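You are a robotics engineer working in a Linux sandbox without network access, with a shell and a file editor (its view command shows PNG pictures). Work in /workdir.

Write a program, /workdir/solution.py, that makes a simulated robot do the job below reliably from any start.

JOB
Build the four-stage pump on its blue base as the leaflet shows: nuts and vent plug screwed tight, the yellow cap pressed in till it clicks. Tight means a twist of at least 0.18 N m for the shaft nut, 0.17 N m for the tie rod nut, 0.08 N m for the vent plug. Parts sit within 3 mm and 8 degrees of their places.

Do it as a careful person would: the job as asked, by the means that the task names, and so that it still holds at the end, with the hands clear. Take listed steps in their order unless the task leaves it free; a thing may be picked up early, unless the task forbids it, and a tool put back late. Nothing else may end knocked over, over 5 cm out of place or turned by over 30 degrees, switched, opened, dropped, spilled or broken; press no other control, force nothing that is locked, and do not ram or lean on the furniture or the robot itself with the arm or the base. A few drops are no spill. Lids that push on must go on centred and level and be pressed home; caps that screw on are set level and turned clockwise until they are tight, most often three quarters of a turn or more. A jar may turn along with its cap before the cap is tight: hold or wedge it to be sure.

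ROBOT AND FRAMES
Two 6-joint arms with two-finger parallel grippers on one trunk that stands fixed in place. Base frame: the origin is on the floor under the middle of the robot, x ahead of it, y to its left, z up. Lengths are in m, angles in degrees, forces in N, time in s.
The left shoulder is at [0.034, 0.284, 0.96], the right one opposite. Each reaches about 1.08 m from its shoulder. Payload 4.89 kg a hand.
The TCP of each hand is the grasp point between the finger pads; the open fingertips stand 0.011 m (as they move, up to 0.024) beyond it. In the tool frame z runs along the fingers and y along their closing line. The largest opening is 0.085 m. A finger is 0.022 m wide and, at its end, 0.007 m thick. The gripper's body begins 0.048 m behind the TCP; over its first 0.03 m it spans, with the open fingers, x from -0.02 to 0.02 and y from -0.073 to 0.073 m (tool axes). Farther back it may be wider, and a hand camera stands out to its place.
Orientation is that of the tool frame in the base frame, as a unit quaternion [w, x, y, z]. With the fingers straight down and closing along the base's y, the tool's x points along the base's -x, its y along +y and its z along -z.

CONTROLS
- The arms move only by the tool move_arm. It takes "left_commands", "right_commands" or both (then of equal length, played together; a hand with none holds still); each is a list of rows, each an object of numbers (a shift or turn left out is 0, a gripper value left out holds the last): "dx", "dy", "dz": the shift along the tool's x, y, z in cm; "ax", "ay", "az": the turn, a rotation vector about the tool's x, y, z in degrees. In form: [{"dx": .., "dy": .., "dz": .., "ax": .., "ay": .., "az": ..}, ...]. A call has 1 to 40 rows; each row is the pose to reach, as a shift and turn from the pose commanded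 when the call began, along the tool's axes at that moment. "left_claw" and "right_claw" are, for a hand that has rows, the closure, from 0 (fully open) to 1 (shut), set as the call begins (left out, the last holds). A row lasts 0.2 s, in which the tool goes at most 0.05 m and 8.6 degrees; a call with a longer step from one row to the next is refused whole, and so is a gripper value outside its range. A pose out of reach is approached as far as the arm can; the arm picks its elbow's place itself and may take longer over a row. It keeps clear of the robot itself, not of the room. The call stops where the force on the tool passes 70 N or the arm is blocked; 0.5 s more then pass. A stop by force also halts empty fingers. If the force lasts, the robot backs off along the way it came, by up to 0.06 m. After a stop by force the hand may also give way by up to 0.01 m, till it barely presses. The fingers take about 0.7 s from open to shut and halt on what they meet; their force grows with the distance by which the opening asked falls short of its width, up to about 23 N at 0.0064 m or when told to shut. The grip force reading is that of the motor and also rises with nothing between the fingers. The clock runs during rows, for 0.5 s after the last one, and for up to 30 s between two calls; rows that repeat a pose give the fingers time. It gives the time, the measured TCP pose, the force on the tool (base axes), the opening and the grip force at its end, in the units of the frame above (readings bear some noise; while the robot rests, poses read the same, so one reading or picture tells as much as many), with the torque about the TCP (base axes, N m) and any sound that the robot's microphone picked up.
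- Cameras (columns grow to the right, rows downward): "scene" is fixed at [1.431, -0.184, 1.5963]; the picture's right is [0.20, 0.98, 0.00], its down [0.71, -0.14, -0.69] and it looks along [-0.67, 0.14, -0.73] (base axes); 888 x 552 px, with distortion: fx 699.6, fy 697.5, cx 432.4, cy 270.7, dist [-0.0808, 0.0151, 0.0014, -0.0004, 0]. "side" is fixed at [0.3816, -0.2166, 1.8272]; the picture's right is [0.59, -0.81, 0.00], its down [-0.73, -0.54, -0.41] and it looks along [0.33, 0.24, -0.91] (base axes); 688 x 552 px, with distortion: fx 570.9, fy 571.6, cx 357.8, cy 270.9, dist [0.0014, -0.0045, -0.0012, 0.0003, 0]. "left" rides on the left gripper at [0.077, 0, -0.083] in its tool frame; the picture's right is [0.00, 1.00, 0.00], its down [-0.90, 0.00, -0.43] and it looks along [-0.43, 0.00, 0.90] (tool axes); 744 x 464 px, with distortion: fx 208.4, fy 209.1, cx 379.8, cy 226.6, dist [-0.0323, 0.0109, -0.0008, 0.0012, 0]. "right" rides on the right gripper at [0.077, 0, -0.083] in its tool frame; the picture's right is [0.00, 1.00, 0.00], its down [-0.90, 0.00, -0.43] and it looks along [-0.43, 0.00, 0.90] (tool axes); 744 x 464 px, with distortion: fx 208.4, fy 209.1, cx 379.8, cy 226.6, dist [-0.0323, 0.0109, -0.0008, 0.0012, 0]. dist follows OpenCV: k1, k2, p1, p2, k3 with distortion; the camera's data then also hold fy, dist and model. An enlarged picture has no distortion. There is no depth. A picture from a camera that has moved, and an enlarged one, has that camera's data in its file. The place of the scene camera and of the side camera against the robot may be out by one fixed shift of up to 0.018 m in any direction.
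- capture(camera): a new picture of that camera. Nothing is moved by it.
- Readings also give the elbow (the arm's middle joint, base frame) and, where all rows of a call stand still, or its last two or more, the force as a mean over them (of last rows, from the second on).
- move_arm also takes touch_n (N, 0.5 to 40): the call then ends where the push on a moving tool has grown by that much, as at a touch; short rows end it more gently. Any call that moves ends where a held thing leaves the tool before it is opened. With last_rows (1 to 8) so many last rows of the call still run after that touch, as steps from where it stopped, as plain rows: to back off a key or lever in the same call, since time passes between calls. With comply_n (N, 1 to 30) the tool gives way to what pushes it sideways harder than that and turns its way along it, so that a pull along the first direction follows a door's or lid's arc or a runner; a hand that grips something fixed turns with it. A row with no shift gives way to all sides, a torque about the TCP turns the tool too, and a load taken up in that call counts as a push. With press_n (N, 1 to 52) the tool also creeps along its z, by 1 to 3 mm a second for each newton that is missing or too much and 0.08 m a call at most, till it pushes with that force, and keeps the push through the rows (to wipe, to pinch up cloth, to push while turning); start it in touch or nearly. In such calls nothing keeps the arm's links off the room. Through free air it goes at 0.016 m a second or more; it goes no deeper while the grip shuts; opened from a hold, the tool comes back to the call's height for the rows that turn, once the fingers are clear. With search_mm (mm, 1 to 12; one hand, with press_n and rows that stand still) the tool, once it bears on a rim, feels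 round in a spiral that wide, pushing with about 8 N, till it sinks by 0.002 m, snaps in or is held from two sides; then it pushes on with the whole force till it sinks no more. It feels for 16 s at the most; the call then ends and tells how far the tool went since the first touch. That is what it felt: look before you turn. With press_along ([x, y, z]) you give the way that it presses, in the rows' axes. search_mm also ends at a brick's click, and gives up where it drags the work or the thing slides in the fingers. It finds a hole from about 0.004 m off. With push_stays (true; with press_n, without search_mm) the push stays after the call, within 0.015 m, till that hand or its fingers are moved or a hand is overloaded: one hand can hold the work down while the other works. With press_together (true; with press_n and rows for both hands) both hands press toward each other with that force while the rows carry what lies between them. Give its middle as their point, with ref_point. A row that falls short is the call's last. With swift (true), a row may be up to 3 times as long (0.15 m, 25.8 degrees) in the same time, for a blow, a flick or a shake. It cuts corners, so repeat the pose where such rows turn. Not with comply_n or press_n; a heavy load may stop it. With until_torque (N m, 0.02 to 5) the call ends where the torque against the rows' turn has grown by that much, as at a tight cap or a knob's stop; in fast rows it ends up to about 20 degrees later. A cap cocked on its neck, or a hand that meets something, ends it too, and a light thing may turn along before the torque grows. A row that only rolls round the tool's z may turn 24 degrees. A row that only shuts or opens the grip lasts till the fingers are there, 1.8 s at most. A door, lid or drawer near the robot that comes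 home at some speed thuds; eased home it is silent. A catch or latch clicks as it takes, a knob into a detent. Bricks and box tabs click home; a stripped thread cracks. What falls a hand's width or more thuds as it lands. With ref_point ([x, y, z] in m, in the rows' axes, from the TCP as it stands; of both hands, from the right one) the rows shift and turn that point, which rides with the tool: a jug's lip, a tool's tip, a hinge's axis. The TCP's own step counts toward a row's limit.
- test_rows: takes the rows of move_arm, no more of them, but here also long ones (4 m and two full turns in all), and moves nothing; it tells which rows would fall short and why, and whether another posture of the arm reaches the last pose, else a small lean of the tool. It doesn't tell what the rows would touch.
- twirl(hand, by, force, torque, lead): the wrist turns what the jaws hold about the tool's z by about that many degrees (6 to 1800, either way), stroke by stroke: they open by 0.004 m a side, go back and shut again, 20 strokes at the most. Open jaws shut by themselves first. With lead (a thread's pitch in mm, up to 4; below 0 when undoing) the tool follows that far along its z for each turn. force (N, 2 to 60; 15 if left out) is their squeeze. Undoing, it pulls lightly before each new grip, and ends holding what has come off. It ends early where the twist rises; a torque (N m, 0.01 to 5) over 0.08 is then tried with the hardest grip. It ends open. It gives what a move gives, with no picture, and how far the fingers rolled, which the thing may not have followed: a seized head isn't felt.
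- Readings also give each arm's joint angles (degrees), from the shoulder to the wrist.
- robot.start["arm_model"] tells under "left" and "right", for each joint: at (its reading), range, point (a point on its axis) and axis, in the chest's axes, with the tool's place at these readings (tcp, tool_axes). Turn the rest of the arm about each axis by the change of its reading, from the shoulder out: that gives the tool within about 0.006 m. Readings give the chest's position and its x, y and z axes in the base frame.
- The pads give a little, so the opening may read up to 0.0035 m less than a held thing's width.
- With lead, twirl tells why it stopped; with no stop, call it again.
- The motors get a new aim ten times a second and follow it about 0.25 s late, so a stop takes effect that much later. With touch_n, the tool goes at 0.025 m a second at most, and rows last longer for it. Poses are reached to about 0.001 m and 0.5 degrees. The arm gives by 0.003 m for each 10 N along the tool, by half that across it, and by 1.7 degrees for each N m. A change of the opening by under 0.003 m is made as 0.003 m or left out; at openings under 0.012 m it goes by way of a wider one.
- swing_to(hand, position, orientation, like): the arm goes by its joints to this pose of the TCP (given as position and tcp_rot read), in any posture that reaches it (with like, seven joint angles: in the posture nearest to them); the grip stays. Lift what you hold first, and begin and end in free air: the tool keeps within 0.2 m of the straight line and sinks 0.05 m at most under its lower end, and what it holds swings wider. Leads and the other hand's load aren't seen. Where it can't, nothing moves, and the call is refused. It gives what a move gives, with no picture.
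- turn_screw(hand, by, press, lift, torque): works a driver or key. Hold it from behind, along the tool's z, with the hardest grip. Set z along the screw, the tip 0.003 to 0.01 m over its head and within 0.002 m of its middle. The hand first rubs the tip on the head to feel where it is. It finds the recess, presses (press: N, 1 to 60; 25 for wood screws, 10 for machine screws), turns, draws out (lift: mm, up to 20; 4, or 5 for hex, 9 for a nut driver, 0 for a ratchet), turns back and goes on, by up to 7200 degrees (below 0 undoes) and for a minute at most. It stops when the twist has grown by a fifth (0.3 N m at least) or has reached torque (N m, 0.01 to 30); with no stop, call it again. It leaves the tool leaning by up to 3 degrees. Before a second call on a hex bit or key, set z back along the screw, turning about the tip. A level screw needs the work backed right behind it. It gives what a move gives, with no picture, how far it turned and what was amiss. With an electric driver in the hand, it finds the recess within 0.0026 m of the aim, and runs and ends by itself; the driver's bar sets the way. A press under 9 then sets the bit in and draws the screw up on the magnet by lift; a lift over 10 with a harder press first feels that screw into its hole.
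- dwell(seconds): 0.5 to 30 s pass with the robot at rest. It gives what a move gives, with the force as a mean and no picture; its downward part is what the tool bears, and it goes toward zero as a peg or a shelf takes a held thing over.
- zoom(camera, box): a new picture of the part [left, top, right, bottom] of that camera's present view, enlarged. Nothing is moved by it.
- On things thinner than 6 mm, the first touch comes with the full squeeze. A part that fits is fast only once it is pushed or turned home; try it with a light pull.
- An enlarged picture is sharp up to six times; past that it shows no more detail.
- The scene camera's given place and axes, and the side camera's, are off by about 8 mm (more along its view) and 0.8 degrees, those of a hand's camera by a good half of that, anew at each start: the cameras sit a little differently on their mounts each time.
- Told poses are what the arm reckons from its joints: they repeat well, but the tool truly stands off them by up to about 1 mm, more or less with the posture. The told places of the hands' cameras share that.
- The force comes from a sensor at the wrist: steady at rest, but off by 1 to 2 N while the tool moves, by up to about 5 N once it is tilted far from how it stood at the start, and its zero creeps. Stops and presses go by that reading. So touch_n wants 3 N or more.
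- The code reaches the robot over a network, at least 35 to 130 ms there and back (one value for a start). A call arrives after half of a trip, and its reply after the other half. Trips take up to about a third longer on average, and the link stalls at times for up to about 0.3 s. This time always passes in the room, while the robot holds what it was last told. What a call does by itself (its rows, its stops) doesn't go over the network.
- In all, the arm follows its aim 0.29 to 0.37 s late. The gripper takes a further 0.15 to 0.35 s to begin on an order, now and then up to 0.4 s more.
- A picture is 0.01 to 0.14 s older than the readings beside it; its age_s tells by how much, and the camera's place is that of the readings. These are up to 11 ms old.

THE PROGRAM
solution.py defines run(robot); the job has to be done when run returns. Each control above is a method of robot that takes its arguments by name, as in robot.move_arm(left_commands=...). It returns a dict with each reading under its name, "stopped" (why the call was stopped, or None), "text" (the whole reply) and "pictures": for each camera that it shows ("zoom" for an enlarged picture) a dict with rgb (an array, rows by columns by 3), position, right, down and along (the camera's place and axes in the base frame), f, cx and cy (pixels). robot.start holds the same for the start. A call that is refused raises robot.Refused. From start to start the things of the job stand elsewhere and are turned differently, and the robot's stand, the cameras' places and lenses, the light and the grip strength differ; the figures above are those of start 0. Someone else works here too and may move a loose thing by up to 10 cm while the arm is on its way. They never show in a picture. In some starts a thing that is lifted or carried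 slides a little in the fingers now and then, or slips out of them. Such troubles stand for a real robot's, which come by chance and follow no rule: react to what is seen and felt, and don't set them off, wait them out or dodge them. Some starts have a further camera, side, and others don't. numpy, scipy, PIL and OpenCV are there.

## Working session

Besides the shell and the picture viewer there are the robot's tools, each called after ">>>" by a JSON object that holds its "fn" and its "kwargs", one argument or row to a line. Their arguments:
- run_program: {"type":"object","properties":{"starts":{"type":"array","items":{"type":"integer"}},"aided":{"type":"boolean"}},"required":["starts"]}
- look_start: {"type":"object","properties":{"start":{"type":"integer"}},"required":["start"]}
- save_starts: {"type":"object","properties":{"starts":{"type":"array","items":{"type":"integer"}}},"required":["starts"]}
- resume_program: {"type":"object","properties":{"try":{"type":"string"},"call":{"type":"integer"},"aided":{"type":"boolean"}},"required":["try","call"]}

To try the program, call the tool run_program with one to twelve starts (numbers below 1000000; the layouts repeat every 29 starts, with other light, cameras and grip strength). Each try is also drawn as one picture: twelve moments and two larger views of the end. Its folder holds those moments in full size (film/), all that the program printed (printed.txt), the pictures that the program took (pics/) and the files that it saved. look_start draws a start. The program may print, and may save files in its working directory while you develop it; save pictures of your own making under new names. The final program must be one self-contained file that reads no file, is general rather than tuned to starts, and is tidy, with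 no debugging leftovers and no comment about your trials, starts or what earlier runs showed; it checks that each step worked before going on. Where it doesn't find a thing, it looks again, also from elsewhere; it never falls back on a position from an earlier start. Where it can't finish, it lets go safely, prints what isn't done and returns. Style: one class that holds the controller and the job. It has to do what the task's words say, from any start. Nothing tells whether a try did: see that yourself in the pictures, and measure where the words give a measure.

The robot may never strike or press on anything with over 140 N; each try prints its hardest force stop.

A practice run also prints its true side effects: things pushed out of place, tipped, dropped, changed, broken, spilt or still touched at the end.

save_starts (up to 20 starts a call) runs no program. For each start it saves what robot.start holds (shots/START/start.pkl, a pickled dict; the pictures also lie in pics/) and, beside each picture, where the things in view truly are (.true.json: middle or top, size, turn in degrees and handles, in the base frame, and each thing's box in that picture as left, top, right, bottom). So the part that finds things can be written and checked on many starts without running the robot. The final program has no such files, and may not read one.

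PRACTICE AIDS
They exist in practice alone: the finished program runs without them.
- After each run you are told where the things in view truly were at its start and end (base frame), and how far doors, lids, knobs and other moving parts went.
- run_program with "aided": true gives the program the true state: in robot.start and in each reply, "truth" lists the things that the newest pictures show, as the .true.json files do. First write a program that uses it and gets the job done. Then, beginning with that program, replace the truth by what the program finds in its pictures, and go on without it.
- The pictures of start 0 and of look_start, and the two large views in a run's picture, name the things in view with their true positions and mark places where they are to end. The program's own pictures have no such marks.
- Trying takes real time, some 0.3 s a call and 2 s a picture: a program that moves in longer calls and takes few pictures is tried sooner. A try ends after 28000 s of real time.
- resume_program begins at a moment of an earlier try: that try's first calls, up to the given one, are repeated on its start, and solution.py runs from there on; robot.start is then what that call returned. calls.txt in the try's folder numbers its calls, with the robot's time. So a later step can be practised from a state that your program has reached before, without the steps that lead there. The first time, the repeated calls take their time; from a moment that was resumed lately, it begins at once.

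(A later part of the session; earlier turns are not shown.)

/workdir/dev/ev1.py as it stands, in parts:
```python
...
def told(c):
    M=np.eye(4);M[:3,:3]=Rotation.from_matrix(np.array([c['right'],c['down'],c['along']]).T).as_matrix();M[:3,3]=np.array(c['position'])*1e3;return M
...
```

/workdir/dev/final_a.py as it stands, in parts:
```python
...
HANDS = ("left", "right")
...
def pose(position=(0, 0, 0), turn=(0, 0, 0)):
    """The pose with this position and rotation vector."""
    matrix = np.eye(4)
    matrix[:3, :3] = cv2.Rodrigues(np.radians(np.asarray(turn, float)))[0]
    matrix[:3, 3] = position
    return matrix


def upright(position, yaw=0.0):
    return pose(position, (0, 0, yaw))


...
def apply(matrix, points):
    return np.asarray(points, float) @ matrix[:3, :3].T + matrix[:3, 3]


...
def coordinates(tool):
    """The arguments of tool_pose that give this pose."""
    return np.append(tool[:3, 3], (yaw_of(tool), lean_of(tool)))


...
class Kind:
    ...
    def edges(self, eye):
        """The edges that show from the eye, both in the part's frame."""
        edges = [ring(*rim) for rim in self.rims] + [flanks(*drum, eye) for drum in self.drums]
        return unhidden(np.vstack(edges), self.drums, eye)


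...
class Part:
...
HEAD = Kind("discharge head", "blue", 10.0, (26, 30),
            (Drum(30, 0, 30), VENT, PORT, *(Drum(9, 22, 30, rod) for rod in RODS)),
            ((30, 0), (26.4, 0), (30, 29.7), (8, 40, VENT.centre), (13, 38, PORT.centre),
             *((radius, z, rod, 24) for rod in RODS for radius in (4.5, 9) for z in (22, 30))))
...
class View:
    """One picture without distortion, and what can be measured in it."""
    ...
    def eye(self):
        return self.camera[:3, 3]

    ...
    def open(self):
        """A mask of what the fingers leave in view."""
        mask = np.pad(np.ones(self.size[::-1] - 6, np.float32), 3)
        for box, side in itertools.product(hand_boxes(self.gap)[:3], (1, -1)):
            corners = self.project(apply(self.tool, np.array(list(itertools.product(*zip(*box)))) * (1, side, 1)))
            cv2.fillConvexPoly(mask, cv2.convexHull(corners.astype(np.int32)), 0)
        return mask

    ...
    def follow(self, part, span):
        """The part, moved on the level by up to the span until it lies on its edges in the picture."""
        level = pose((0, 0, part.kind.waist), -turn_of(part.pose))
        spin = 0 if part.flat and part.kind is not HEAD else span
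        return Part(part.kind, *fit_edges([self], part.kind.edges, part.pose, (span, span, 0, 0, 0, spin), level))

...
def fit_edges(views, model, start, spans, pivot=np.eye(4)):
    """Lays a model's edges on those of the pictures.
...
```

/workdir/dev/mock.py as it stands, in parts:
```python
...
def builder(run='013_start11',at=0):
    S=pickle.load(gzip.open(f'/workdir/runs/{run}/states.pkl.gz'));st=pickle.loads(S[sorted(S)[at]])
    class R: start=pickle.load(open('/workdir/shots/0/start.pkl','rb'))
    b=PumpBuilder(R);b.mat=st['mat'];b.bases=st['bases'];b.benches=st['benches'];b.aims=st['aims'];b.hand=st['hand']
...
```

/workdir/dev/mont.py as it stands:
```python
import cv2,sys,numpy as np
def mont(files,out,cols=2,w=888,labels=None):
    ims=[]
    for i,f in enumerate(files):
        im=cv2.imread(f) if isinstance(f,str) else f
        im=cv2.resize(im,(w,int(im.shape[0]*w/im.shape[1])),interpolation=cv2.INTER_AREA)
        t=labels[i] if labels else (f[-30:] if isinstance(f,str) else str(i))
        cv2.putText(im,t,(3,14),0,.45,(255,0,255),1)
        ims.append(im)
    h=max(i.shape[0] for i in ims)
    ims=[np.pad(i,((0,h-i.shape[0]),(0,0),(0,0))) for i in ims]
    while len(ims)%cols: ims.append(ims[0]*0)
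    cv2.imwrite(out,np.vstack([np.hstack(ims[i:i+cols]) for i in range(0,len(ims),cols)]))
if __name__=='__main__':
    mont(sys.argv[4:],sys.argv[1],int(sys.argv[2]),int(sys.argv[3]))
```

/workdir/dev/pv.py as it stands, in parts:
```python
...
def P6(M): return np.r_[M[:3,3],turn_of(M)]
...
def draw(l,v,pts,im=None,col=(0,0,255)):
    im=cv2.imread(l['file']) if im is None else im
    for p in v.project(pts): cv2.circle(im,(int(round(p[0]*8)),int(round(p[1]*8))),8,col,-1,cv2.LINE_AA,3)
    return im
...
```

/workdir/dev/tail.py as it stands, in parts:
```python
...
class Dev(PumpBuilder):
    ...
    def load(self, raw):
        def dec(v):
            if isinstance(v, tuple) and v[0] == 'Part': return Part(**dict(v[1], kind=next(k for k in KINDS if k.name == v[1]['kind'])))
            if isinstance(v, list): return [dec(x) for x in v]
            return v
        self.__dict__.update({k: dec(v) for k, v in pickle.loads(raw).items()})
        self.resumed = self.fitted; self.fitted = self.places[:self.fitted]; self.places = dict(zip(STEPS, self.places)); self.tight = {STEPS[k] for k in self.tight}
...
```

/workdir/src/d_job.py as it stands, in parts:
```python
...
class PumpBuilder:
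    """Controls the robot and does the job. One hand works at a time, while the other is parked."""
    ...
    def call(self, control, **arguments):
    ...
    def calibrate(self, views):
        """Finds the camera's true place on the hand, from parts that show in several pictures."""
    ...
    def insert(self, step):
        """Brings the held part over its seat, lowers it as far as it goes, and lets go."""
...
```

>>> {"fn": "run_program", "kwargs": {
  "starts": [20,21,22,23,24,25,26,27,28,40]
}}

```text
start 20: the program ran to its end; ended at 970 s after 482 calls; force stops 0; side effects: none; picture: runs/035_start20/film.png
truly, at the start (base frame, m): stage impeller middle [0.932, 0.395, 0.745], turned -92.0 degrees; stage sleeve middle [0.754, 0.152, 0.745], turned -83.0 degrees; stage chamber middle [0.829, -0.171, 0.752], turned -171.0 degrees; stage impeller middle [0.755, 0.275, 0.745], turned -106.0 degrees; stage sleeve middle [0.659, 0.143, 0.745], turned -80.0 degrees; stage chamber middle [0.688, 0.067, 0.752], turned 30.0 degrees; stage impeller middle [1.001, 0.342, 0.745], turned -4.0 degrees; stage sleeve middle [0.72, 0.176, 0.745], turned -175.0 degrees; stage chamber middle [0.68, -0.246, 0.752], turned -28.0 degrees; stage impeller middle [0.703, 0.378, 0.745], turned 163.0 degrees; stage sleeve middle [0.991, 0.529, 0.745], turned -46.0 degrees; stage chamber middle [0.928, -0.332, 0.752], turned -160.0 degrees; discharge head middle [0.902, -0.037, 0.76], turned 8.0 degrees; shaft nut middle [0.815, 0.49, 0.747], turned 46.0 degrees; tie rod nut middle [0.9, 0.331, 0.747], turned -98.0 degrees; tie rod nut middle [0.709, -0.163, 0.747], turned -109.0 degrees
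truly, at the end (base frame, m): stage impeller middle [0.835, 0.099, 0.787], turned -53.0 degrees; stage sleeve middle [0.835, 0.1, 0.82], turned -44.0 degrees; stage chamber middle [0.835, 0.099, 0.856], turned -112.0 degrees; stage impeller middle [0.835, 0.1, 0.809], turned -62.0 degrees; stage sleeve middle [0.835, 0.1, 0.798], turned -118.0 degrees; stage chamber middle [0.835, 0.1, 0.812], turned 69.0 degrees; stage impeller middle [0.835, 0.099, 0.853], turned 54.0 degrees; stage sleeve middle [0.835, 0.099, 0.842], turned -126.0 degrees; stage chamber middle [0.835, 0.1, 0.79], turned 11.0 degrees; stage impeller middle [0.835, 0.1, 0.831], turned -148.0 degrees; stage sleeve middle [0.835, 0.1, 0.864], turned -98.0 degrees; stage chamber middle [0.835, 0.1, 0.834], turned -100.0 degrees; discharge head middle [0.835, 0.099, 0.886], turned -90.0 degrees; shaft nut middle [0.835, 0.1, 0.877], turned -26.0 degrees; tie rod nut middle [0.835, 0.053, 0.903], turned -164.0 degrees; tie rod nut middle [0.835, 0.147, 0.903], turned -83.0 degrees

start 21: the program ran to its end; ended at 1086 s after 515 calls; force stops 0; side effects: none; picture: runs/035_start21/film.png
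truly, at the start (base frame, m): stage impeller middle [0.732, 0.355, 0.745], turned 6.0 degrees; stage sleeve middle [0.715, 0.176, 0.745], turned -77.0 degrees; stage chamber middle [0.902, -0.345, 0.752], turned 101.0 degrees; stage impeller middle [1.053, 0.525, 0.745], turned 9.0 degrees; stage sleeve middle [0.949, 0.134, 0.745], turned -173.0 degrees; stage chamber middle [0.934, -0.183, 0.752], turned 141.0 degrees; stage impeller middle [0.799, 0.569, 0.745], turned 87.0 degrees; stage sleeve middle [0.965, 0.358, 0.745], turned -32.0 degrees; stage chamber middle [0.939, 0.221, 0.752], turned 14.0 degrees; stage impeller middle [0.858, 0.321, 0.745], turned -11.0 degrees; stage sleeve middle [0.827, 0.5, 0.745], turned -52.0 degrees; stage chamber middle [0.709, -0.316, 0.752], turned 144.0 degrees; discharge head middle [0.686, -0.014, 0.76], turned 1.0 degrees; shaft nut middle [0.892, 0.386, 0.747], turned 127.0 degrees; tie rod nut middle [0.818, 0.0, 0.747], turned -117.0 degrees; tie rod nut middle [0.669, -0.09, 0.747], turned -132.0 degrees
truly, at the end (base frame, m): stage impeller middle [0.835, 0.15, 0.809], turned -34.0 degrees; stage sleeve middle [0.835, 0.15, 0.82], turned -119.0 degrees; stage chamber middle [0.835, 0.15, 0.856], turned 161.0 degrees; stage impeller middle [0.835, 0.15, 0.853], turned -84.0 degrees; stage sleeve middle [0.835, 0.15, 0.864], turned -88.0 degrees; stage chamber middle [0.835, 0.149, 0.834], turned 91.0 degrees; stage impeller middle [0.835, 0.15, 0.831], turned 34.0 degrees; stage sleeve middle [0.835, 0.15, 0.798], turned -77.0 degrees; stage chamber middle [0.835, 0.15, 0.79], turned -15.0 degrees; stage impeller middle [0.835, 0.15, 0.787], turned -53.0 degrees; stage sleeve middle [0.835, 0.15, 0.842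], turned -106.0 degrees; stage chamber middle [0.835, 0.15, 0.812], turned 84.0 degrees; discharge head middle [0.835, 0.15, 0.886], turned -90.0 degrees; shaft nut middle [0.835, 0.15, 0.877], turned 162.0 degrees; tie rod nut middle [0.835, 0.103, 0.903], turned -176.0 degrees; tie rod nut middle [0.835, 0.197, 0.903], turned -114.0 degrees

start 22: the program ran to its end; ended at 1044 s after 492 calls; force stops 0; side effects: none; picture: runs/035_start22/film.png
truly, at the start (base frame, m): stage impeller middle [0.722, 0.407, 0.745], turned 120.0 degrees; stage sleeve middle [0.757, 0.183, 0.745], turned 9.0 degrees; stage chamber middle [0.742, -0.219, 0.752], turned -129.0 degrees; stage impeller middle [0.951, 0.063, 0.745], turned 1.0 degrees; stage sleeve middle [0.818, 0.213, 0.745], turned 165.0 degrees; stage chamber middle [0.908, -0.334, 0.752], turned 9.0 degrees; stage impeller middle [0.856, 0.306, 0.745], turned 140.0 degrees; stage sleeve middle [0.629, 0.238, 0.745], turned -95.0 degrees; stage chamber middle [0.916, 0.185, 0.752], turned 1.0 degrees; stage impeller middle [0.822, 0.453, 0.745], turned 68.0 degrees; stage sleeve middle [0.794, 0.324, 0.745], turned 82.0 degrees; stage chamber middle [0.7, -0.388, 0.752], turned 138.0 degrees; discharge head middle [0.897, -0.131, 0.76], turned -88.0 degrees; shaft nut middle [0.922, 0.261, 0.747], turned -156.0 degrees; tie rod nut middle [0.723, 0.074, 0.747], turned -172.0 degrees; tie rod nut middle [0.637, -0.131, 0.747], turned 29.0 degrees
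truly, at the end (base frame, m): stage impeller middle [0.835, 0.05, 0.787], turned 87.0 degrees; stage sleeve middle [0.835, 0.05, 0.82], turned 50.0 degrees; stage chamber middle [0.835, 0.05, 0.812], turned -79.0 degrees; stage impeller middle [0.835, 0.05, 0.853], turned -30.0 degrees; stage sleeve middle [0.835, 0.05, 0.842], turned 115.0 degrees; stage chamber middle [0.836, 0.05, 0.856], turned 60.0 degrees; stage impeller middle [0.835, 0.05, 0.809], turned -179.0 degrees; stage sleeve middle [0.835, 0.049, 0.798], turned -60.0 degrees; stage chamber middle [0.834, 0.05, 0.79], turned 42.0 degrees; stage impeller middle [0.835, 0.05, 0.831], turned 18.0 degrees; stage sleeve middle [0.835, 0.05, 0.864], turned 131.0 degrees; stage chamber middle [0.835, 0.05, 0.834], turned -172.0 degrees; discharge head middle [0.836, 0.05, 0.886], turned -90.0 degrees; shaft nut middle [0.835, 0.05, 0.877], turned 127.0 degrees; tie rod nut middle [0.835, 0.097, 0.903], turned -163.0 degrees; tie rod nut middle [0.835, 0.003, 0.903], turned -29.0 degrees

start 23: the program ran to its end; ended at 1197 s after 530 calls; force stops 0; side effects: none; picture: runs/035_start23/film.png
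truly, at the start (base frame, m): stage impeller middle [0.653, 0.312, 0.745], turned -141.0 degrees; stage sleeve middle [0.961, -0.088, 0.745], turned 176.0 degrees; stage chamber middle [0.688, -0.058, 0.752], turned 109.0 degrees; stage impeller middle [0.834, 0.262, 0.745], turned -95.0 degrees; stage sleeve middle [0.93, 0.052, 0.745], turned -24.0 degrees; stage chamber middle [0.667, -0.245, 0.752], turned 116.0 degrees; stage impeller middle [0.832, 0.39, 0.745], turned -151.0 degrees; stage sleeve middle [0.979, 0.24, 0.745], turned -87.0 degrees; stage chamber middle [0.764, -0.173, 0.752], turned 11.0 degrees; stage impeller middle [0.7, 0.147, 0.745], turned -12.0 degrees; stage sleeve middle [1.014, 0.299, 0.745], turned -163.0 degrees; stage chamber middle [0.891, -0.144, 0.752], turned 4.0 degrees; discharge head middle [0.916, -0.367, 0.76], turned 92.0 degrees; shaft nut middle [0.754, 0.236, 0.747], turned -63.0 degrees; tie rod nut middle [0.689, 0.02, 0.747], turned -30.0 degrees; tie rod nut middle [0.88, 0.142, 0.747], turned 174.0 degrees
truly, at the end (base frame, m): stage impeller middle [0.835, 0.0, 0.831], turned -99.0 degrees; stage sleeve middle [0.835, -0.001, 0.864], turned -136.0 degrees; stage chamber middle [0.835, 0.0, 0.79], turned 64.0 degrees; stage impeller middle [0.835, 0.0, 0.853], turned -50.0 degrees; stage sleeve middle [0.835, 0.0, 0.82], turned 146.0 degrees; stage chamber middle [0.835, 0.0, 0.812], turned 153.0 degrees; stage impeller middle [0.835, -0.001, 0.809], turned -107.0 degrees; stage sleeve middle [0.835, -0.001, 0.798], turned -136.0 degrees; stage chamber middle [0.835, 0.0, 0.834], turned -40.0 degrees; stage impeller middle [0.835, 0.0, 0.787], turned 31.0 degrees; stage sleeve middle [0.835, 0.0, 0.842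], turned 103.0 degrees; stage chamber middle [0.835, 0.0, 0.856], turned -46.0 degrees; discharge head middle [0.836, 0.0, 0.886], turned -90.0 degrees; shaft nut middle [0.835, 0.0, 0.877], turned -27.0 degrees; tie rod nut middle [0.835, 0.047, 0.903], turned -11.0 degrees; tie rod nut middle [0.835, -0.047, 0.903], turned 114.0 degrees
sleeve: it slipped out of the fingers

start 24: the program ran to its end; ended at 1119 s after 491 calls; force stops 0; side effects: none; picture: runs/035_start24/film.png
truly, at the start (base frame, m): stage impeller middle [0.877, 0.22, 0.745], turned -89.0 degrees; stage sleeve middle [0.899, 0.313, 0.745], turned 153.0 degrees; stage chamber middle [0.666, -0.124, 0.752], turned -88.0 degrees; stage impeller middle [0.727, 0.431, 0.745], turned -151.0 degrees; stage sleeve middle [0.827, 0.115, 0.745], turned -180.0 degrees; stage chamber middle [0.926, -0.319, 0.752], turned -35.0 degrees; stage impeller middle [0.661, 0.198, 0.745], turned -87.0 degrees; stage sleeve middle [0.712, 0.036, 0.745], turned 159.0 degrees; stage chamber middle [0.785, -0.132, 0.752], turned -105.0 degrees; stage impeller middle [0.673, -0.048, 0.745], turned -87.0 degrees; stage sleeve middle [0.783, 0.31, 0.745], turned 167.0 degrees; stage chamber middle [0.697, -0.444, 0.752], turned -142.0 degrees; discharge head middle [0.754, -0.252, 0.76], turned 33.0 degrees; shaft nut middle [0.762, 0.111, 0.747], turned 33.0 degrees; tie rod nut middle [0.944, 0.133, 0.747], turned -91.0 degrees; tie rod nut middle [0.914, -0.135, 0.747], turned -149.0 degrees
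truly, at the end (base frame, m): stage impeller middle [0.834, 0.0, 0.853], turned -45.0 degrees; stage sleeve middle [0.835, 0.0, 0.798], turned -167.0 degrees; stage chamber middle [0.835, -0.001, 0.79], turned -47.0 degrees; stage impeller middle [0.835, 0.0, 0.809], turned 171.0 degrees; stage sleeve middle [0.835, -0.001, 0.82], turned 157.0 degrees; stage chamber middle [0.835, 0.0, 0.856], turned -85.0 degrees; stage impeller middle [0.835, 0.0, 0.831], turned -142.0 degrees; stage sleeve middle [0.835, 0.0, 0.842], turned 104.0 degrees; stage chamber middle [0.834, -0.001, 0.812], turned -147.0 degrees; stage impeller middle [0.835, 0.0, 0.787], turned -84.0 degrees; stage sleeve middle [0.834, 0.0, 0.864], turned -150.0 degrees; stage chamber middle [0.834, 0.0, 0.834], turned 168.0 degrees; discharge head middle [0.835, -0.001, 0.886], turned -90.0 degrees; shaft nut middle [0.835, 0.0, 0.877], turned -48.0 degrees; tie rod nut middle [0.835, -0.047, 0.903], turned -156.0 degrees; tie rod nut middle [0.835, 0.047, 0.903], turned -131.0 degrees

start 25: the program ran to its end; ended at 1096 s after 484 calls; force stops 0; side effects: none; picture: runs/035_start25/film.png
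truly, at the start (base frame, m): stage impeller middle [0.72, 0.219, 0.745], turned 9.0 degrees; stage sleeve middle [0.851, 0.216, 0.745], turned -125.0 degrees; stage chamber middle [0.823, -0.151, 0.752], turned -118.0 degrees; stage impeller middle [0.915, 0.15, 0.745], turned -151.0 degrees; stage sleeve middle [0.799, 0.019, 0.745], turned 35.0 degrees; stage chamber middle [0.708, -0.369, 0.752], turned -81.0 degrees; stage impeller middle [0.729, 0.086, 0.745], turned -150.0 degrees; stage sleeve middle [0.803, 0.336, 0.745], turned -156.0 degrees; stage chamber middle [0.955, -0.316, 0.752], turned -126.0 degrees; stage impeller middle [0.82, 0.159, 0.745], turned -6.0 degrees; stage sleeve middle [0.81, 0.263, 0.745], turned -151.0 degrees; stage chamber middle [0.768, -0.271, 0.752], turned -127.0 degrees; discharge head middle [0.704, -0.146, 0.76], turned -126.0 degrees; shaft nut middle [0.726, 0.381, 0.747], turned -36.0 degrees; tie rod nut middle [0.745, 0.025, 0.747], turned 171.0 degrees; tie rod nut middle [0.794, 0.067, 0.747], turned 122.0 degrees
truly, at the end (base frame, m): stage impeller middle [0.885, 0.0, 0.809], turned 71.0 degrees; stage sleeve middle [0.885, 0.0, 0.798], turned 180.0 degrees; stage chamber middle [0.886, -0.001, 0.856], turned -58.0 degrees; stage impeller middle [0.885, 0.0, 0.787], turned 156.0 degrees; stage sleeve middle [0.885, 0.0, 0.82], turned 102.0 degrees; stage chamber middle [0.885, 0.0, 0.79], turned -23.0 degrees; stage impeller middle [0.885, 0.0, 0.831], turned -91.0 degrees; stage sleeve middle [0.884, 0.0, 0.842], turned 144.0 degrees; stage chamber middle [0.885, -0.001, 0.812], turned -67.0 degrees; stage impeller middle [0.884, 0.0, 0.853], turned 23.0 degrees; stage sleeve middle [0.884, 0.0,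 0.864], turned 147.0 degrees; stage chamber middle [0.885, -0.001, 0.834], turned -56.0 degrees; discharge head middle [0.885, 0.0, 0.886], turned -90.0 degrees; shaft nut middle [0.885, 0.0, 0.877], turned -115.0 degrees; tie rod nut middle [0.885, -0.047, 0.903], turned 114.0 degrees; tie rod nut middle [0.885, 0.047, 0.903], turned 106.0 degrees
chamber: the fingers did not close on it
cap: no hand reaches its place
cap: no hand reaches its place
cap: no hand reaches its place
cap: no hand reaches its place
cap: no hand reaches its place
cap: no hand reaches its place
cap: no hand reaches its place
cap: no hand reaches its place
Not fitted: cap

start 26: the program ran to its end; ended at 1027 s after 514 calls; force stops 0; side effects: none; picture: runs/035_start26/film.png
truly, at the start (base frame, m): stage impeller middle [0.832, 0.633, 0.745], turned 141.0 degrees; stage sleeve middle [0.728, 0.218, 0.745], turned -115.0 degrees; stage chamber middle [0.697, 0.144, 0.752], turned -41.0 degrees; stage impeller middle [0.966, 0.427, 0.745], turned 65.0 degrees; stage sleeve middle [0.873, 0.296, 0.745], turned 141.0 degrees; stage chamber middle [0.802, 0.015, 0.752], turned -128.0 degrees; stage impeller middle [0.761, 0.429, 0.745], turned -45.0 degrees; stage sleeve middle [0.952, 0.155, 0.745], turned -93.0 degrees; stage chamber middle [0.65, -0.211, 0.752], turned 173.0 degrees; stage impeller middle [0.849, 0.468, 0.745], turned 118.0 degrees; stage sleeve middle [0.708, 0.286, 0.745], turned -11.0 degrees; stage chamber middle [0.908, -0.021, 0.752], turned -101.0 degrees; discharge head middle [0.812, -0.299, 0.76], turned -142.0 degrees; shaft nut middle [1.048, 0.497, 0.747], turned 24.0 degrees; tie rod nut middle [0.622, 0.159, 0.747],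 turned 103.0 degrees; tie rod nut middle [0.716, 0.005, 0.747], turned 101.0 degrees
truly, at the end (base frame, m): stage impeller middle [0.835, 0.15, 0.831], turned 96.0 degrees; stage sleeve middle [0.835, 0.15, 0.798], turned -76.0 degrees; stage chamber middle [0.835, 0.15, 0.79], turned 1.0 degrees; stage impeller middle [0.835, 0.15, 0.809], turned 103.0 degrees; stage sleeve middle [0.835, 0.15, 0.842], turned 90.0 degrees; stage chamber middle [0.835, 0.15, 0.812], turned -179.0 degrees; stage impeller middle [0.835, 0.15, 0.787], turned -4.0 degrees; stage sleeve middle [0.835, 0.15, 0.864], turned -114.0 degrees; stage chamber middle [0.835, 0.15, 0.834], turned -137.0 degrees; stage impeller middle [0.835, 0.15, 0.853], turned 62.0 degrees; stage sleeve middle [0.835, 0.15, 0.82], turned -51.0 degrees; stage chamber middle [0.835, 0.15, 0.856], turned -141.0 degrees; discharge head middle [0.835, 0.15, 0.886], turned -90.0 degrees; shaft nut middle [0.835, 0.15, 0.877], turned -47.0 degrees; tie rod nut middle [0.835, 0.197, 0.903], turned 120.0 degrees; tie rod nut middle [0.835, 0.103, 0.903], turned 41.0 degrees
impeller: it is no longer where it was

start 27: the program ran to its end; ended at 995 s after 504 calls; force stops 0; side effects: none; picture: runs/035_start27/film.png
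truly, at the start (base frame, m): stage impeller middle [0.723, 0.252, 0.745], turned 72.0 degrees; stage sleeve middle [0.743, 0.392, 0.745], turned 60.0 degrees; stage chamber middle [0.711, 0.131, 0.752], turned -86.0 degrees; stage impeller middle [0.831, 0.352, 0.745], turned 114.0 degrees; stage sleeve middle [0.694, 0.323, 0.745], turned -99.0 degrees; stage chamber middle [0.71, -0.099, 0.752], turned 61.0 degrees; stage impeller middle [0.62, 0.274, 0.745], turned 85.0 degrees; stage sleeve middle [0.877, 0.43, 0.745], turned -75.0 degrees; stage chamber middle [0.67, -0.293, 0.752], turned -12.0 degrees; stage impeller middle [0.7, 0.523, 0.745], turned 169.0 degrees; stage sleeve middle [0.986, 0.353, 0.745], turned 176.0 degrees; stage chamber middle [0.788, -0.007, 0.752], turned -85.0 degrees; discharge head middle [0.949, 0.085, 0.76], turned 84.0 degrees; shaft nut middle [0.928, 0.22, 0.747], turned -65.0 degrees; tie rod nut middle [0.964, 0.171, 0.747], turned -66.0 degrees; tie rod nut middle [0.872, -0.154, 0.747], turned 105.0 degrees
truly, at the end (base frame, m): stage impeller middle [0.835, 0.15, 0.787], turned 117.0 degrees; stage sleeve middle [0.835, 0.15, 0.82], turned 100.0 degrees; stage chamber middle [0.835, 0.149, 0.79], turned -45.0 degrees; stage impeller middle [0.835, 0.15, 0.831], turned 63.0 degrees; stage sleeve middle [0.835, 0.15, 0.842], turned -50.0 degrees; stage chamber middle [0.835, 0.149, 0.812], turned 101.0 degrees; stage impeller middle [0.835, 0.15, 0.853], turned 34.0 degrees; stage sleeve middle [0.835, 0.15, 0.798], turned -121.0 degrees; stage chamber middle [0.836, 0.149, 0.856], turned 67.0 degrees; stage impeller middle [0.835, 0.149, 0.809], turned -152.0 degrees; stage sleeve middle [0.835, 0.149, 0.864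], turned -135.0 degrees; stage chamber middle [0.835, 0.149, 0.834], turned -35.0 degrees; discharge head middle [0.835, 0.149, 0.886], turned -90.0 degrees; shaft nut middle [0.835, 0.15, 0.877], turned -20.0 degrees; tie rod nut middle [0.835, 0.197, 0.903], turned -21.0 degrees; tie rod nut middle [0.835, 0.103, 0.903], turned 44.0 degrees

start 28: the program ran to its end; ended at 1222 s after 574 calls; force stops 0; side effects: none; picture: runs/035_start28/film.png
truly, at the start (base frame, m): stage impeller middle [0.718, 0.379, 0.745], turned -107.0 degrees; stage sleeve middle [0.731, 0.443, 0.745], turned -14.0 degrees; stage chamber middle [0.668, -0.011, 0.752], turned 178.0 degrees; stage impeller middle [0.896, 0.253, 0.745], turned -162.0 degrees; stage sleeve middle [0.667, 0.493, 0.745], turned -126.0 degrees; stage chamber middle [0.722, -0.345, 0.752], turned 95.0 degrees; stage impeller middle [0.645, 0.179, 0.745], turned -105.0 degrees; stage sleeve middle [0.88, -0.007, 0.745], turned -118.0 degrees; stage chamber middle [0.76, -0.033, 0.752], turned -40.0 degrees; stage impeller middle [0.631, 0.288, 0.745], turned 133.0 degrees; stage sleeve middle [0.886, 0.491, 0.745], turned 115.0 degrees; stage chamber middle [1.031, -0.116, 0.752], turned -72.0 degrees; discharge head middle [0.915, -0.115, 0.76], turned 22.0 degrees; shaft nut middle [0.781, 0.25, 0.747], turned 64.0 degrees; tie rod nut middle [0.902, 0.343, 0.747], turned 164.0 degrees; tie rod nut middle [0.715, 0.077, 0.747], turned -116.0 degrees
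truly, at the end (base frame, m): stage impeller middle [0.835, 0.1, 0.831], turned -40.0 degrees; stage sleeve middle [0.835, 0.1, 0.82], turned 25.0 degrees; stage chamber middle [0.835, 0.1, 0.79], turned -143.0 degrees; stage impeller middle [0.835, 0.1, 0.787], turned -127.0 degrees; stage sleeve middle [0.835, 0.1, 0.798], turned -162.0 degrees; stage chamber middle [0.836, 0.1, 0.834], turned 155.0 degrees; stage impeller middle [0.835, 0.1, 0.809], turned -119.0 degrees; stage sleeve middle [0.835, 0.1, 0.864], turned -80.0 degrees; stage chamber middle [0.836, 0.1, 0.812], turned -79.0 degrees; stage impeller middle [0.835, 0.1, 0.853], turned -179.0 degrees; stage sleeve middle [0.835, 0.1, 0.842], turned 165.0 degrees; stage chamber middle [0.836, 0.1, 0.856], turned -40.0 degrees; discharge head middle [0.836, 0.1, 0.886], turned -90.0 degrees; shaft nut middle [0.835, 0.1, 0.877], turned 98.0 degrees; tie rod nut middle [0.835, 0.053, 0.903], turned 98.0 degrees; tie rod nut middle [0.835, 0.147, 0.903], turned -81.0 degrees
impeller: it is no longer where it was
impeller: it slipped out of the fingers
chamber: it slipped out of the fingers

start 40: the program ran to its end; ended at 2295 s after 730 calls; force stops 15, the hardest at 88 N; side effects: ms head is still touched; picture: runs/035_start40/film.png
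truly, at the start (base frame, m): stage impeller middle [0.852, 0.503, 0.745], turned 159.0 degrees; stage sleeve middle [0.954, 0.284, 0.745], turned 8.0 degrees; stage chamber middle [0.786, -0.031, 0.752], turned 97.0 degrees; stage impeller middle [0.773, 0.16, 0.745], turned 62.0 degrees; stage sleeve middle [0.891, 0.378, 0.745], turned 28.0 degrees; stage chamber middle [0.867, -0.281, 0.752], turned 154.0 degrees; stage impeller middle [0.755, 0.318, 0.745], turned 36.0 degrees; stage sleeve middle [0.945, 0.334, 0.745], turned 128.0 degrees; stage chamber middle [0.721, -0.295, 0.752], turned 160.0 degrees; stage impeller middle [0.792, 0.391, 0.745], turned 92.0 degrees; stage sleeve middle [0.825, 0.318, 0.745], turned 38.0 degrees; stage chamber middle [0.808, -0.131, 0.752], turned 78.0 degrees; discharge head middle [0.93, -0.018, 0.76], turned 21.0 degrees; shaft nut middle [0.759, 0.535, 0.747], turned -102.0 degrees; tie rod nut middle [0.795, 0.229, 0.747], turned 85.0 degrees; tie rod nut middle [0.772, 0.043, 0.747], turned 11.0 degrees
truly, at the end (base frame, m): stage impeller middle [0.884, 0.283, 0.809], turned 34.0 degrees; stage sleeve middle [0.884, 0.283, 0.864], turned 30.0 degrees; stage chamber middle [0.884, 0.283, 0.79], turned 54.0 degrees; stage impeller middle [0.884, 0.282, 0.787], turned -71.0 degrees; stage sleeve middle [0.884, 0.283, 0.82], turned -97.0 degrees; stage chamber middle [0.882, 0.282, 0.856], turned 133.0 degrees; stage impeller middle [0.884, 0.283, 0.853], turned -48.0 degrees; stage sleeve middle [0.884, 0.283, 0.842], turned -8.0 degrees; stage chamber middle [0.883, 0.283, 0.834], turned 21.0 degrees; stage impeller middle [0.884, 0.283, 0.831], turned 56.0 degrees; stage sleeve middle [0.883, 0.283, 0.798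], turned -7.0 degrees; stage chamber middle [0.884, 0.283, 0.812], turned 63.0 degrees; discharge head middle [0.884, 0.283, 0.898], turned -176.0 degrees; shaft nut middle [0.884, 0.283, 0.877], turned 108.0 degrees; tie rod nut middle [0.795, 0.229, 0.747], turned 85.0 degrees; tie rod nut middle [0.772, 0.043, 0.747], turned 11.0 degrees
ow the measured one
discharge head: stopped in row 19 (left hand): the force on the tool passed its limit at 88 N (the readings are from after the stop); the commanded pose is now the measured one
discharge head: stopped in row 17 (left hand): the force on the tool passed its limit at 83 N (the readings are from after the stop); the commanded pose is now the measured one
discharge head: stopped in row 15 (left hand): the force on the tool passed its limit at 85 N (the readings are from after the stop); the commanded pose is now the measured one
discharge head: stopped in row 3 (left hand): the force on the tool passed its limit at 70 N (the readings are from after the stop); the commanded pose is now the measured one
discharge head: stopped in row 4 (left hand): the force on the tool passed its limit at 77 N (the readings are from after the stop); the commanded pose is now the measured one
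discharge head: stopped in row 4 (left hand): the force on the tool passed its limit at 80 N (the readings are from after the stop); the commanded pose is now the measured one
Not fitted: discharge head, tie rod nut, tie rod nut, vent plug, cap
parking: stopped in row 4 (left hand): the force on the tool passed its limit at 77 N (the readings are from after the stop); the commanded pose is now the measured one
parking: stopped in row 4 (left hand): the force on the tool passed its limit at 78 N (the readings are from after the stop); the commanded pose is now the measured one
parking: stopped in row 4 (left hand): the force on the tool passed its limit at 80 N (the readings are from after the stop); the commanded pose is now the measured one
parking: stopped in row 4 (left hand): the force on the tool passed its limit at 80 N (the readings are from after the stop); the commanded pose is now the measured one
parking: stopped in row 4 (left hand): the force on the tool passed its limit at 80 N (the readings are from after the stop); the commanded pose is now the measured one
parking: stopped in row 4 (left hand): the force on the tool passed its limit at 82 N (the readings are from after the stop); the commanded pose is now the measured one
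parking: stopped in row 4 (left hand): the force on the tool passed its limit at 82 N (the readings are from after the stop); the commanded pose is now the measured one
parking: stopped in row 4 (left hand): the force on the tool passed its limit at 80 N (the readings are from after the stop); the commanded pose is now the measured one
```

```bash
cd /workdir && cut -c1-130 runs/035_start40/printed.txt | head -5; ls runs/035_start40 runs/035_start40/film; ls runs/035_start40/pics | wc -l; ls runs/035_start40/pics | sed -n '1,3p;$p'; grep -c zoom runs/035_start40/calls.txt; head -3 runs/035_start40/calls.txt
```

```text
impeller: it slipped out of the fingers
sleeve: it slipped out of the fingers
sleeve: no hand can bring it to its place
sleeve: no hand can bring it to its place
sleeve: no hand can bring it to its place
runs/035_start40:
calls.txt
film
film.png
pics
printed.txt
solution.py

runs/035_start40/film:
00_0s.png
01_59s.png
02_119s.png
03_214s.png
04_340s.png
05_532s.png
06_735s.png
07_1017s.png
08_1292s.png
09_1613s.png
10_1929s.png
11_2295s.png
532
000_left.json
000_left.png
000_right.json
782_zoom.png
262
1 4.6 s move_arm
2 8.3 s move_arm
3 10.3 s move_arm
```

View /workdir/runs/035_start40/film.png

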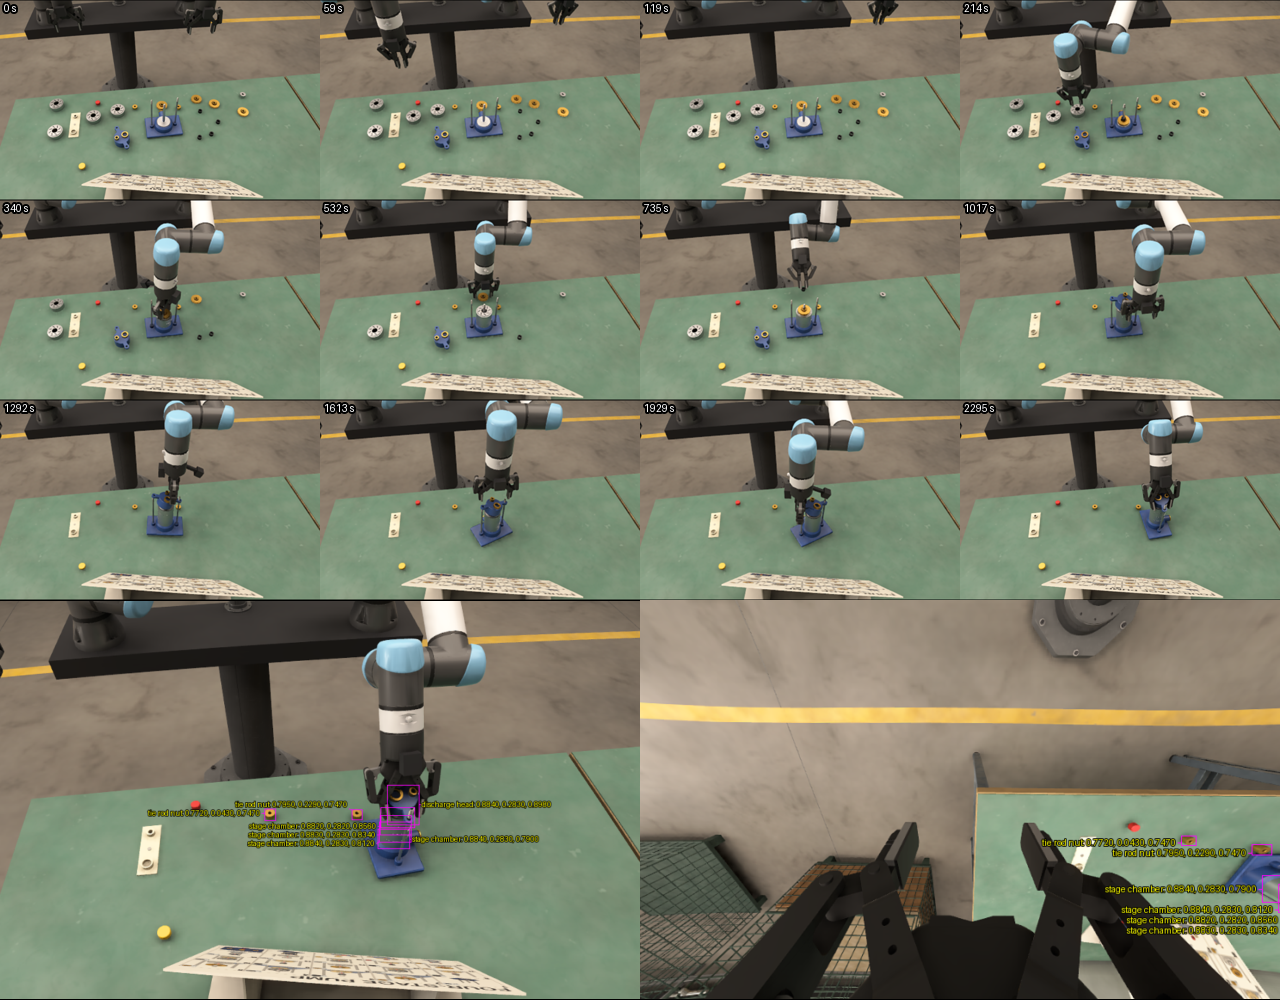

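```bash
cd /workdir && cut -c1-110 runs/035_start40/printed.txt | sed -n 6,12p; awk '$2>900 && $2<1330 {printf "%s:%d%s ", $1,$2,substr($4,1,1)}' runs/035_start40/calls.txt; echo; cat > dev/fp.py <<'EOF'
"""fp.py run cols width call... : montage of a final run's zooms by call number"""
import sys,glob,json
sys.path.insert(0,'/workdir/dev')
from mont import mont
def zooms(run):
    ns=[int(l.split()[0]) for l in open(f'/workdir/runs/{run}/calls.txt') if 'zoom' in l]
    return dict(zip(ns,sorted(glob.glob(f'/workdir/runs/{run}/pics/*_zoom.png'),key=lambda f:int(f.split('/')[-1].split('_')[0]))))
if __name__=='__main__':
    Z=zooms(sys.argv[1]);ns=[min(n for n in Z if n>=int(a)) for a in sys.argv[4:]]
    mont([Z[n] for n in ns],'/tmp/m.png',int(sys.argv[2]),int(sys.argv[3]),[str(n) for n in ns])
EOF
cat runs/035_start40/pics/782_zoom.json | head -c 600
```

```text
discharge head: it is not on its seat
discharge head: stopped in row 6 (left hand): the force on the tool passed its limit at 72 N (the readings are
discharge head: stopped in row 19 (left hand): the force on the tool passed its limit at 88 N (the readings ar
discharge head: stopped in row 17 (left hand): the force on the tool passed its limit at 83 N (the readings ar
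discharge head: stopped in row 15 (left hand): the force on the tool passed its limit at 85 N (the readings ar
discharge head: stopped in row 3 (left hand): the force on the tool passed its limit at 70 N (the readings are
discharge head: stopped in row 4 (left hand): the force on the tool passed its limit at 77 N (the readings are
385:901m 386:903m 387:906m 388:907m 389:911m 390:912m 391:918m 392:919m 393:921m 394:922m 395:924m 396:925m 397:927m 398:928m 399:929m 400:931m 401:933m 402:933z 403:937m 404:939m 405:939z 406:940m 407:943m 408:945m 409:945z 410:953m 411:954z 412:955m 413:956m 414:964m 415:965m 416:967m 417:967m 418:969m 419:970m 420:971m 421:972m 422:973m 423:974z 424:977m 425:978m 426:978z 427:983m 428:983z 429:985m 430:986z 431:989m 432:989z 433:993m 434:993z 435:995m 436:996z 437:1000m 438:1000z 439:1003m 440:1005m 441:1005z 442:1010m 443:1012m 444:1012z 445:1016m 446:1016z 447:1021m 448:1021z 449:1046m 450:1046z 451:1051m 452:1051z 453:1056m 454:1056z 455:1084m 456:1086m 457:1086z 458:1090m 459:1090z 460:1094m 461:1094z 462:1096m 463:1096z 464:1100m 465:1100z 466:1104m 467:1106m 468:1106z 469:1111m 470:1113m 471:1113z 472:1117m 473:1117z 474:1122m 475:1122z 476:1149m 477:1149z 478:1153m 479:1154z 480:1158m 481:1158z 482:1183m 483:1183z 484:1188m 485:1188z 486:1193m 487:1193z 488:1219m 489:1220z 490:1224m 491:1224z 492:1229m 493:1229z 494:1252m 495:1253m 496:1253z 497:1257m 498:1258m 499:1258z 500:1263m 501:1263z 502:1292m 503:1292z 504:1296m 505:1296z 506:1301m 507:1301z 508:1326m 509:1326z 
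{"position": [0.7971, 0.1022, 1.0014], "right": [-0.8082, 0.5889, 0.0047], "down": [0.5678, 0.7769, 0.2724], "along": [0.1568, 0.2228, -0.9622], "f": 386.8, "cx": 375.0, "cy": 139.0, "age_s": 0.046}
```

```bash
cd /workdir/dev && python3 fp.py 035_start40 3 520 405 409 411 423 426 428 432 444 446
```

```text
(no output)
```

View /tmp/m.png

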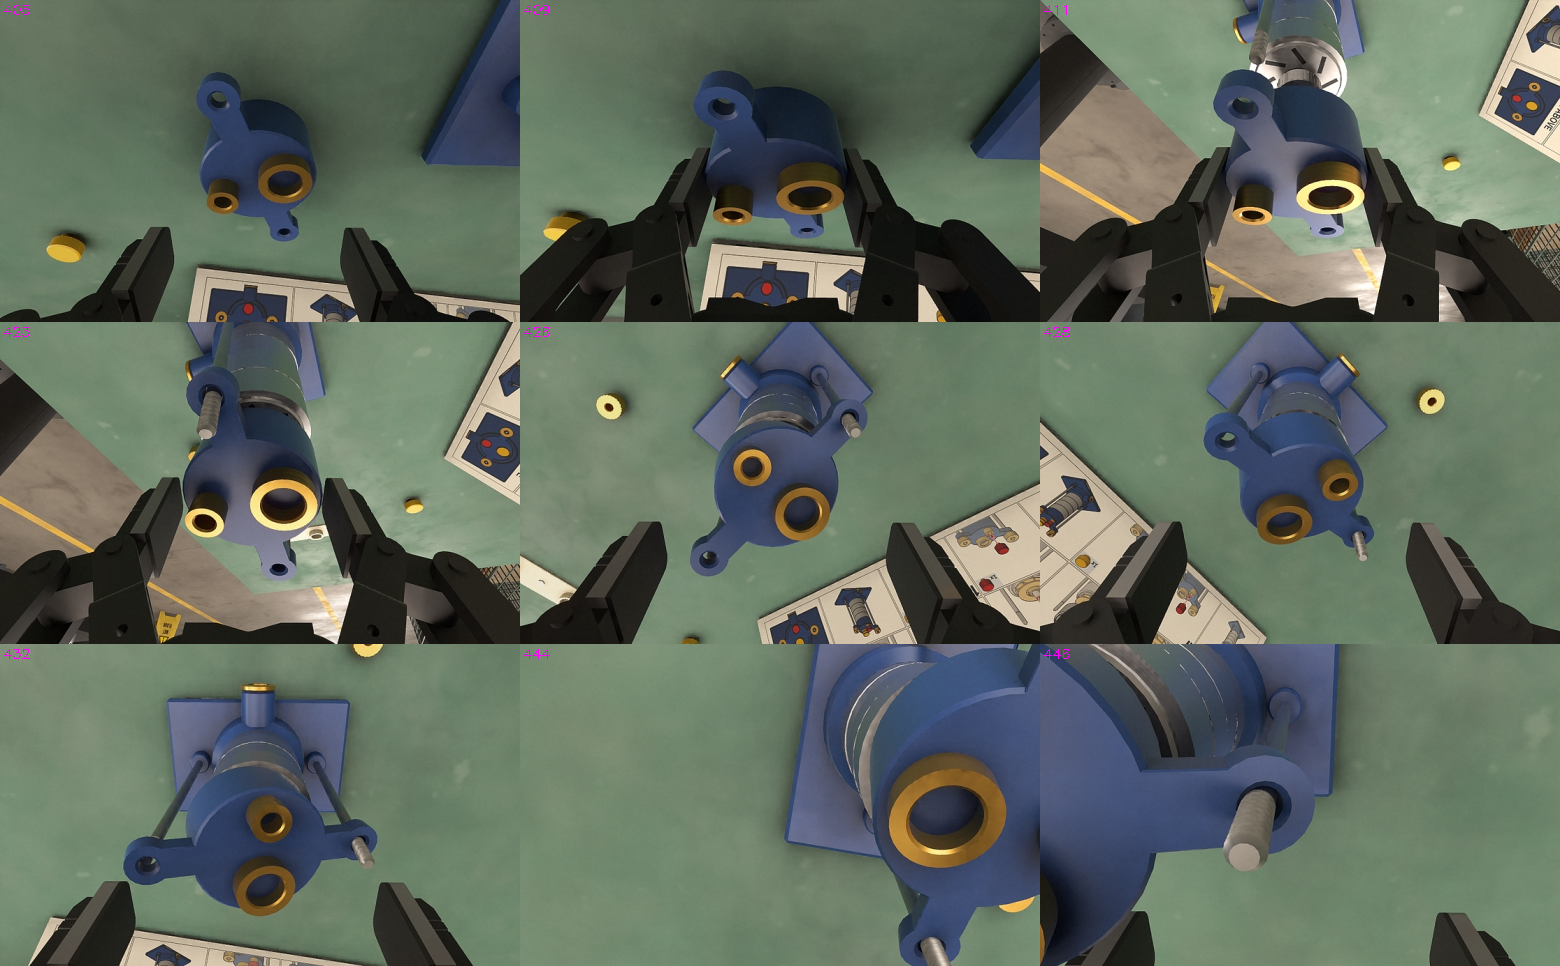

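```bash
cd /workdir/dev && cat > fv.py <<'EOF'
"""views of a run without harness"""
from pv import *
from fp import zooms
CAM=pose((77,0,-83),(0,-25.5,0))@pose(turn=(0,0,90))
def fview(f,mount,gap=85):
    j=json.load(open(f[:-3]+'json'));v=View(dict(j,rgb=cv2.imread(f)[...,::-1]),mount,None,gap);v.tool=v.told@inv(CAM);v.file=f;return v
def fbuilder(run):
    class R: start=pickle.load(open('/workdir/shots/0/start.pkl','rb'))
    b=PumpBuilder(R);Z=zooms(run);N=sorted(Z)
    for h,wide,near,bs in (('left',N[:6],N[20:23],N[23:26]),('right',N[6:12],N[13:16],N[16:19])):
        b.hand=h;W=[fview(Z[n],b.mounts[h],17) for n in wide];b.calibrate(W);b.calibrate(W+[fview(Z[n],b.mounts[h]) for n in near])
        vs=[fview(Z[n],b.mounts[h]) for n in bs];b.bases[h],s=fit_edges(vs,partial(base_edges,[]),upright((*vs[1].tool[:2,3],740)),(14,14,0,0,0,7));print(h,P6(b.mounts[h]),P6(b.bases[h]),round(s,2))
    return b,Z
def over(v,kind,M,name):
    im=draw({'file':v.file},v,apply(M,kind.edges(apply(inv(M),v.eye))[:,:3]));cv2.imwrite(f'/tmp/{name}.png',im);return f'/tmp/{name}.png'
EOF
cat > t11.py <<'EOF'
from fv import *
b,Z=fbuilder('035_start40');ims=[]
for n in (402,405,409,411,423,426): print(n,coordinates(fview(Z[n],np.eye(4)).tool))
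for h in HANDS:
    v=fview(Z[409],b.mounts[h],60);p=v.follow(v.follow(Part(HEAD,upright((930,-18,740),111)),7),2.5);print(h,'pick',P6(p.pose),p.score)
    held=inv(v.tool)@p.pose;w=fview(Z[411],b.mounts[h],60);E=w.tool@held;print(' expected',P6(E))
    f,s=fit_edges([w],HEAD.edges,E,(2,2,2,3,3,3),pose((0,0,15)));print(' free',P6(f),s)
    f,s=fit_edges([v],HEAD.edges,p.pose,(2,2,2,3,3,3),pose((0,0,15)));print(' free at pick',P6(w.tool@inv(v.tool)@f),s)
    ims+=[over(v,HEAD,p.pose,h+'a'),over(w,HEAD,E,h+'b')]
mont(ims,'/tmp/m.png',2,780,ims)
EOF
python3 t11.py; for r in $(ls -d /workdir/runs/0{15,17,21,34}_*); do grep -h "^BASE" $r/log.txt | sed -n 2p | awk -v r=${r##*start} '{gsub(/\[/,"");printf "%d:(%.0f,%.0f) ", r%29,$5,$6}'; done
```

```text
left [ 1.72 -0.32 -4.19 -0.    0.4  -0.38] [884.98 149.49 740.     0.     0.     0.05] 0.89
right [-1.62  1.64 -6.1   0.41 -0.   -0.36] [774.42  97.59 740.     0.     0.    -4.61] 0.12
402 [885.23 148.66 901.17 -50.01  -0.1 ]
405 [930.94 -18.66 821.24   1.34  17.99]
409 [931.93 -18.67 772.7    1.35  17.96]
411 [ 883.36  148.1   942.14 -109.66   18.11]
423 [ 882.01  147.31  915.09 -109.71   17.85]
426 [886.35 148.41 954.15 -45.6   -0.94]
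left pick [930.84 -18.7  740.     0.     0.   111.28] 0.855072463768116
 expected [884.   148.93 909.45  -0.33  -0.5    0.27]
 free [884.09 149.08 909.66  -0.39  -0.41   0.16] 0.8586956521739131
 free at pick [884.15 149.16 909.69  -0.37  -0.5    0.29] 0.855072463768116
right pick [934.46 -22.81 740.     0.     0.   111.73] 0.5176056338028169
 expected [878.87 147.03 909.41  -0.33  -0.5    0.73]
 free [880.21 151.04 911.66   0.08  -0.28  -0.13] 0.8380281690140845
 free at pick [880.23 151.07 911.65   0.09  -0.35   0.  ] 0.8485915492957746
11:(885,150) 12:(835,50) 16:(835,50) 18:(885,100) 3:(835,51) 5:(835,49) 10:(836,-1) 13:(835,100) 14:(836,150) 15:(835,49) 17:(835,50) 19:(835,-50) 18:(886,99) 6:(835,50) 7:(835,50) 9:(835,50) 0:(835,-50) 1:(835,-0) 2:(835,100) 4:(834,101) 6:(835,50) 9:(834,50) 12:(835,49) 14:(835,150) 16:(835,51) 19:(835,-50) 1:(836,-1) 2:(835,100) 4:(835,100) 8:(835,50) 
```

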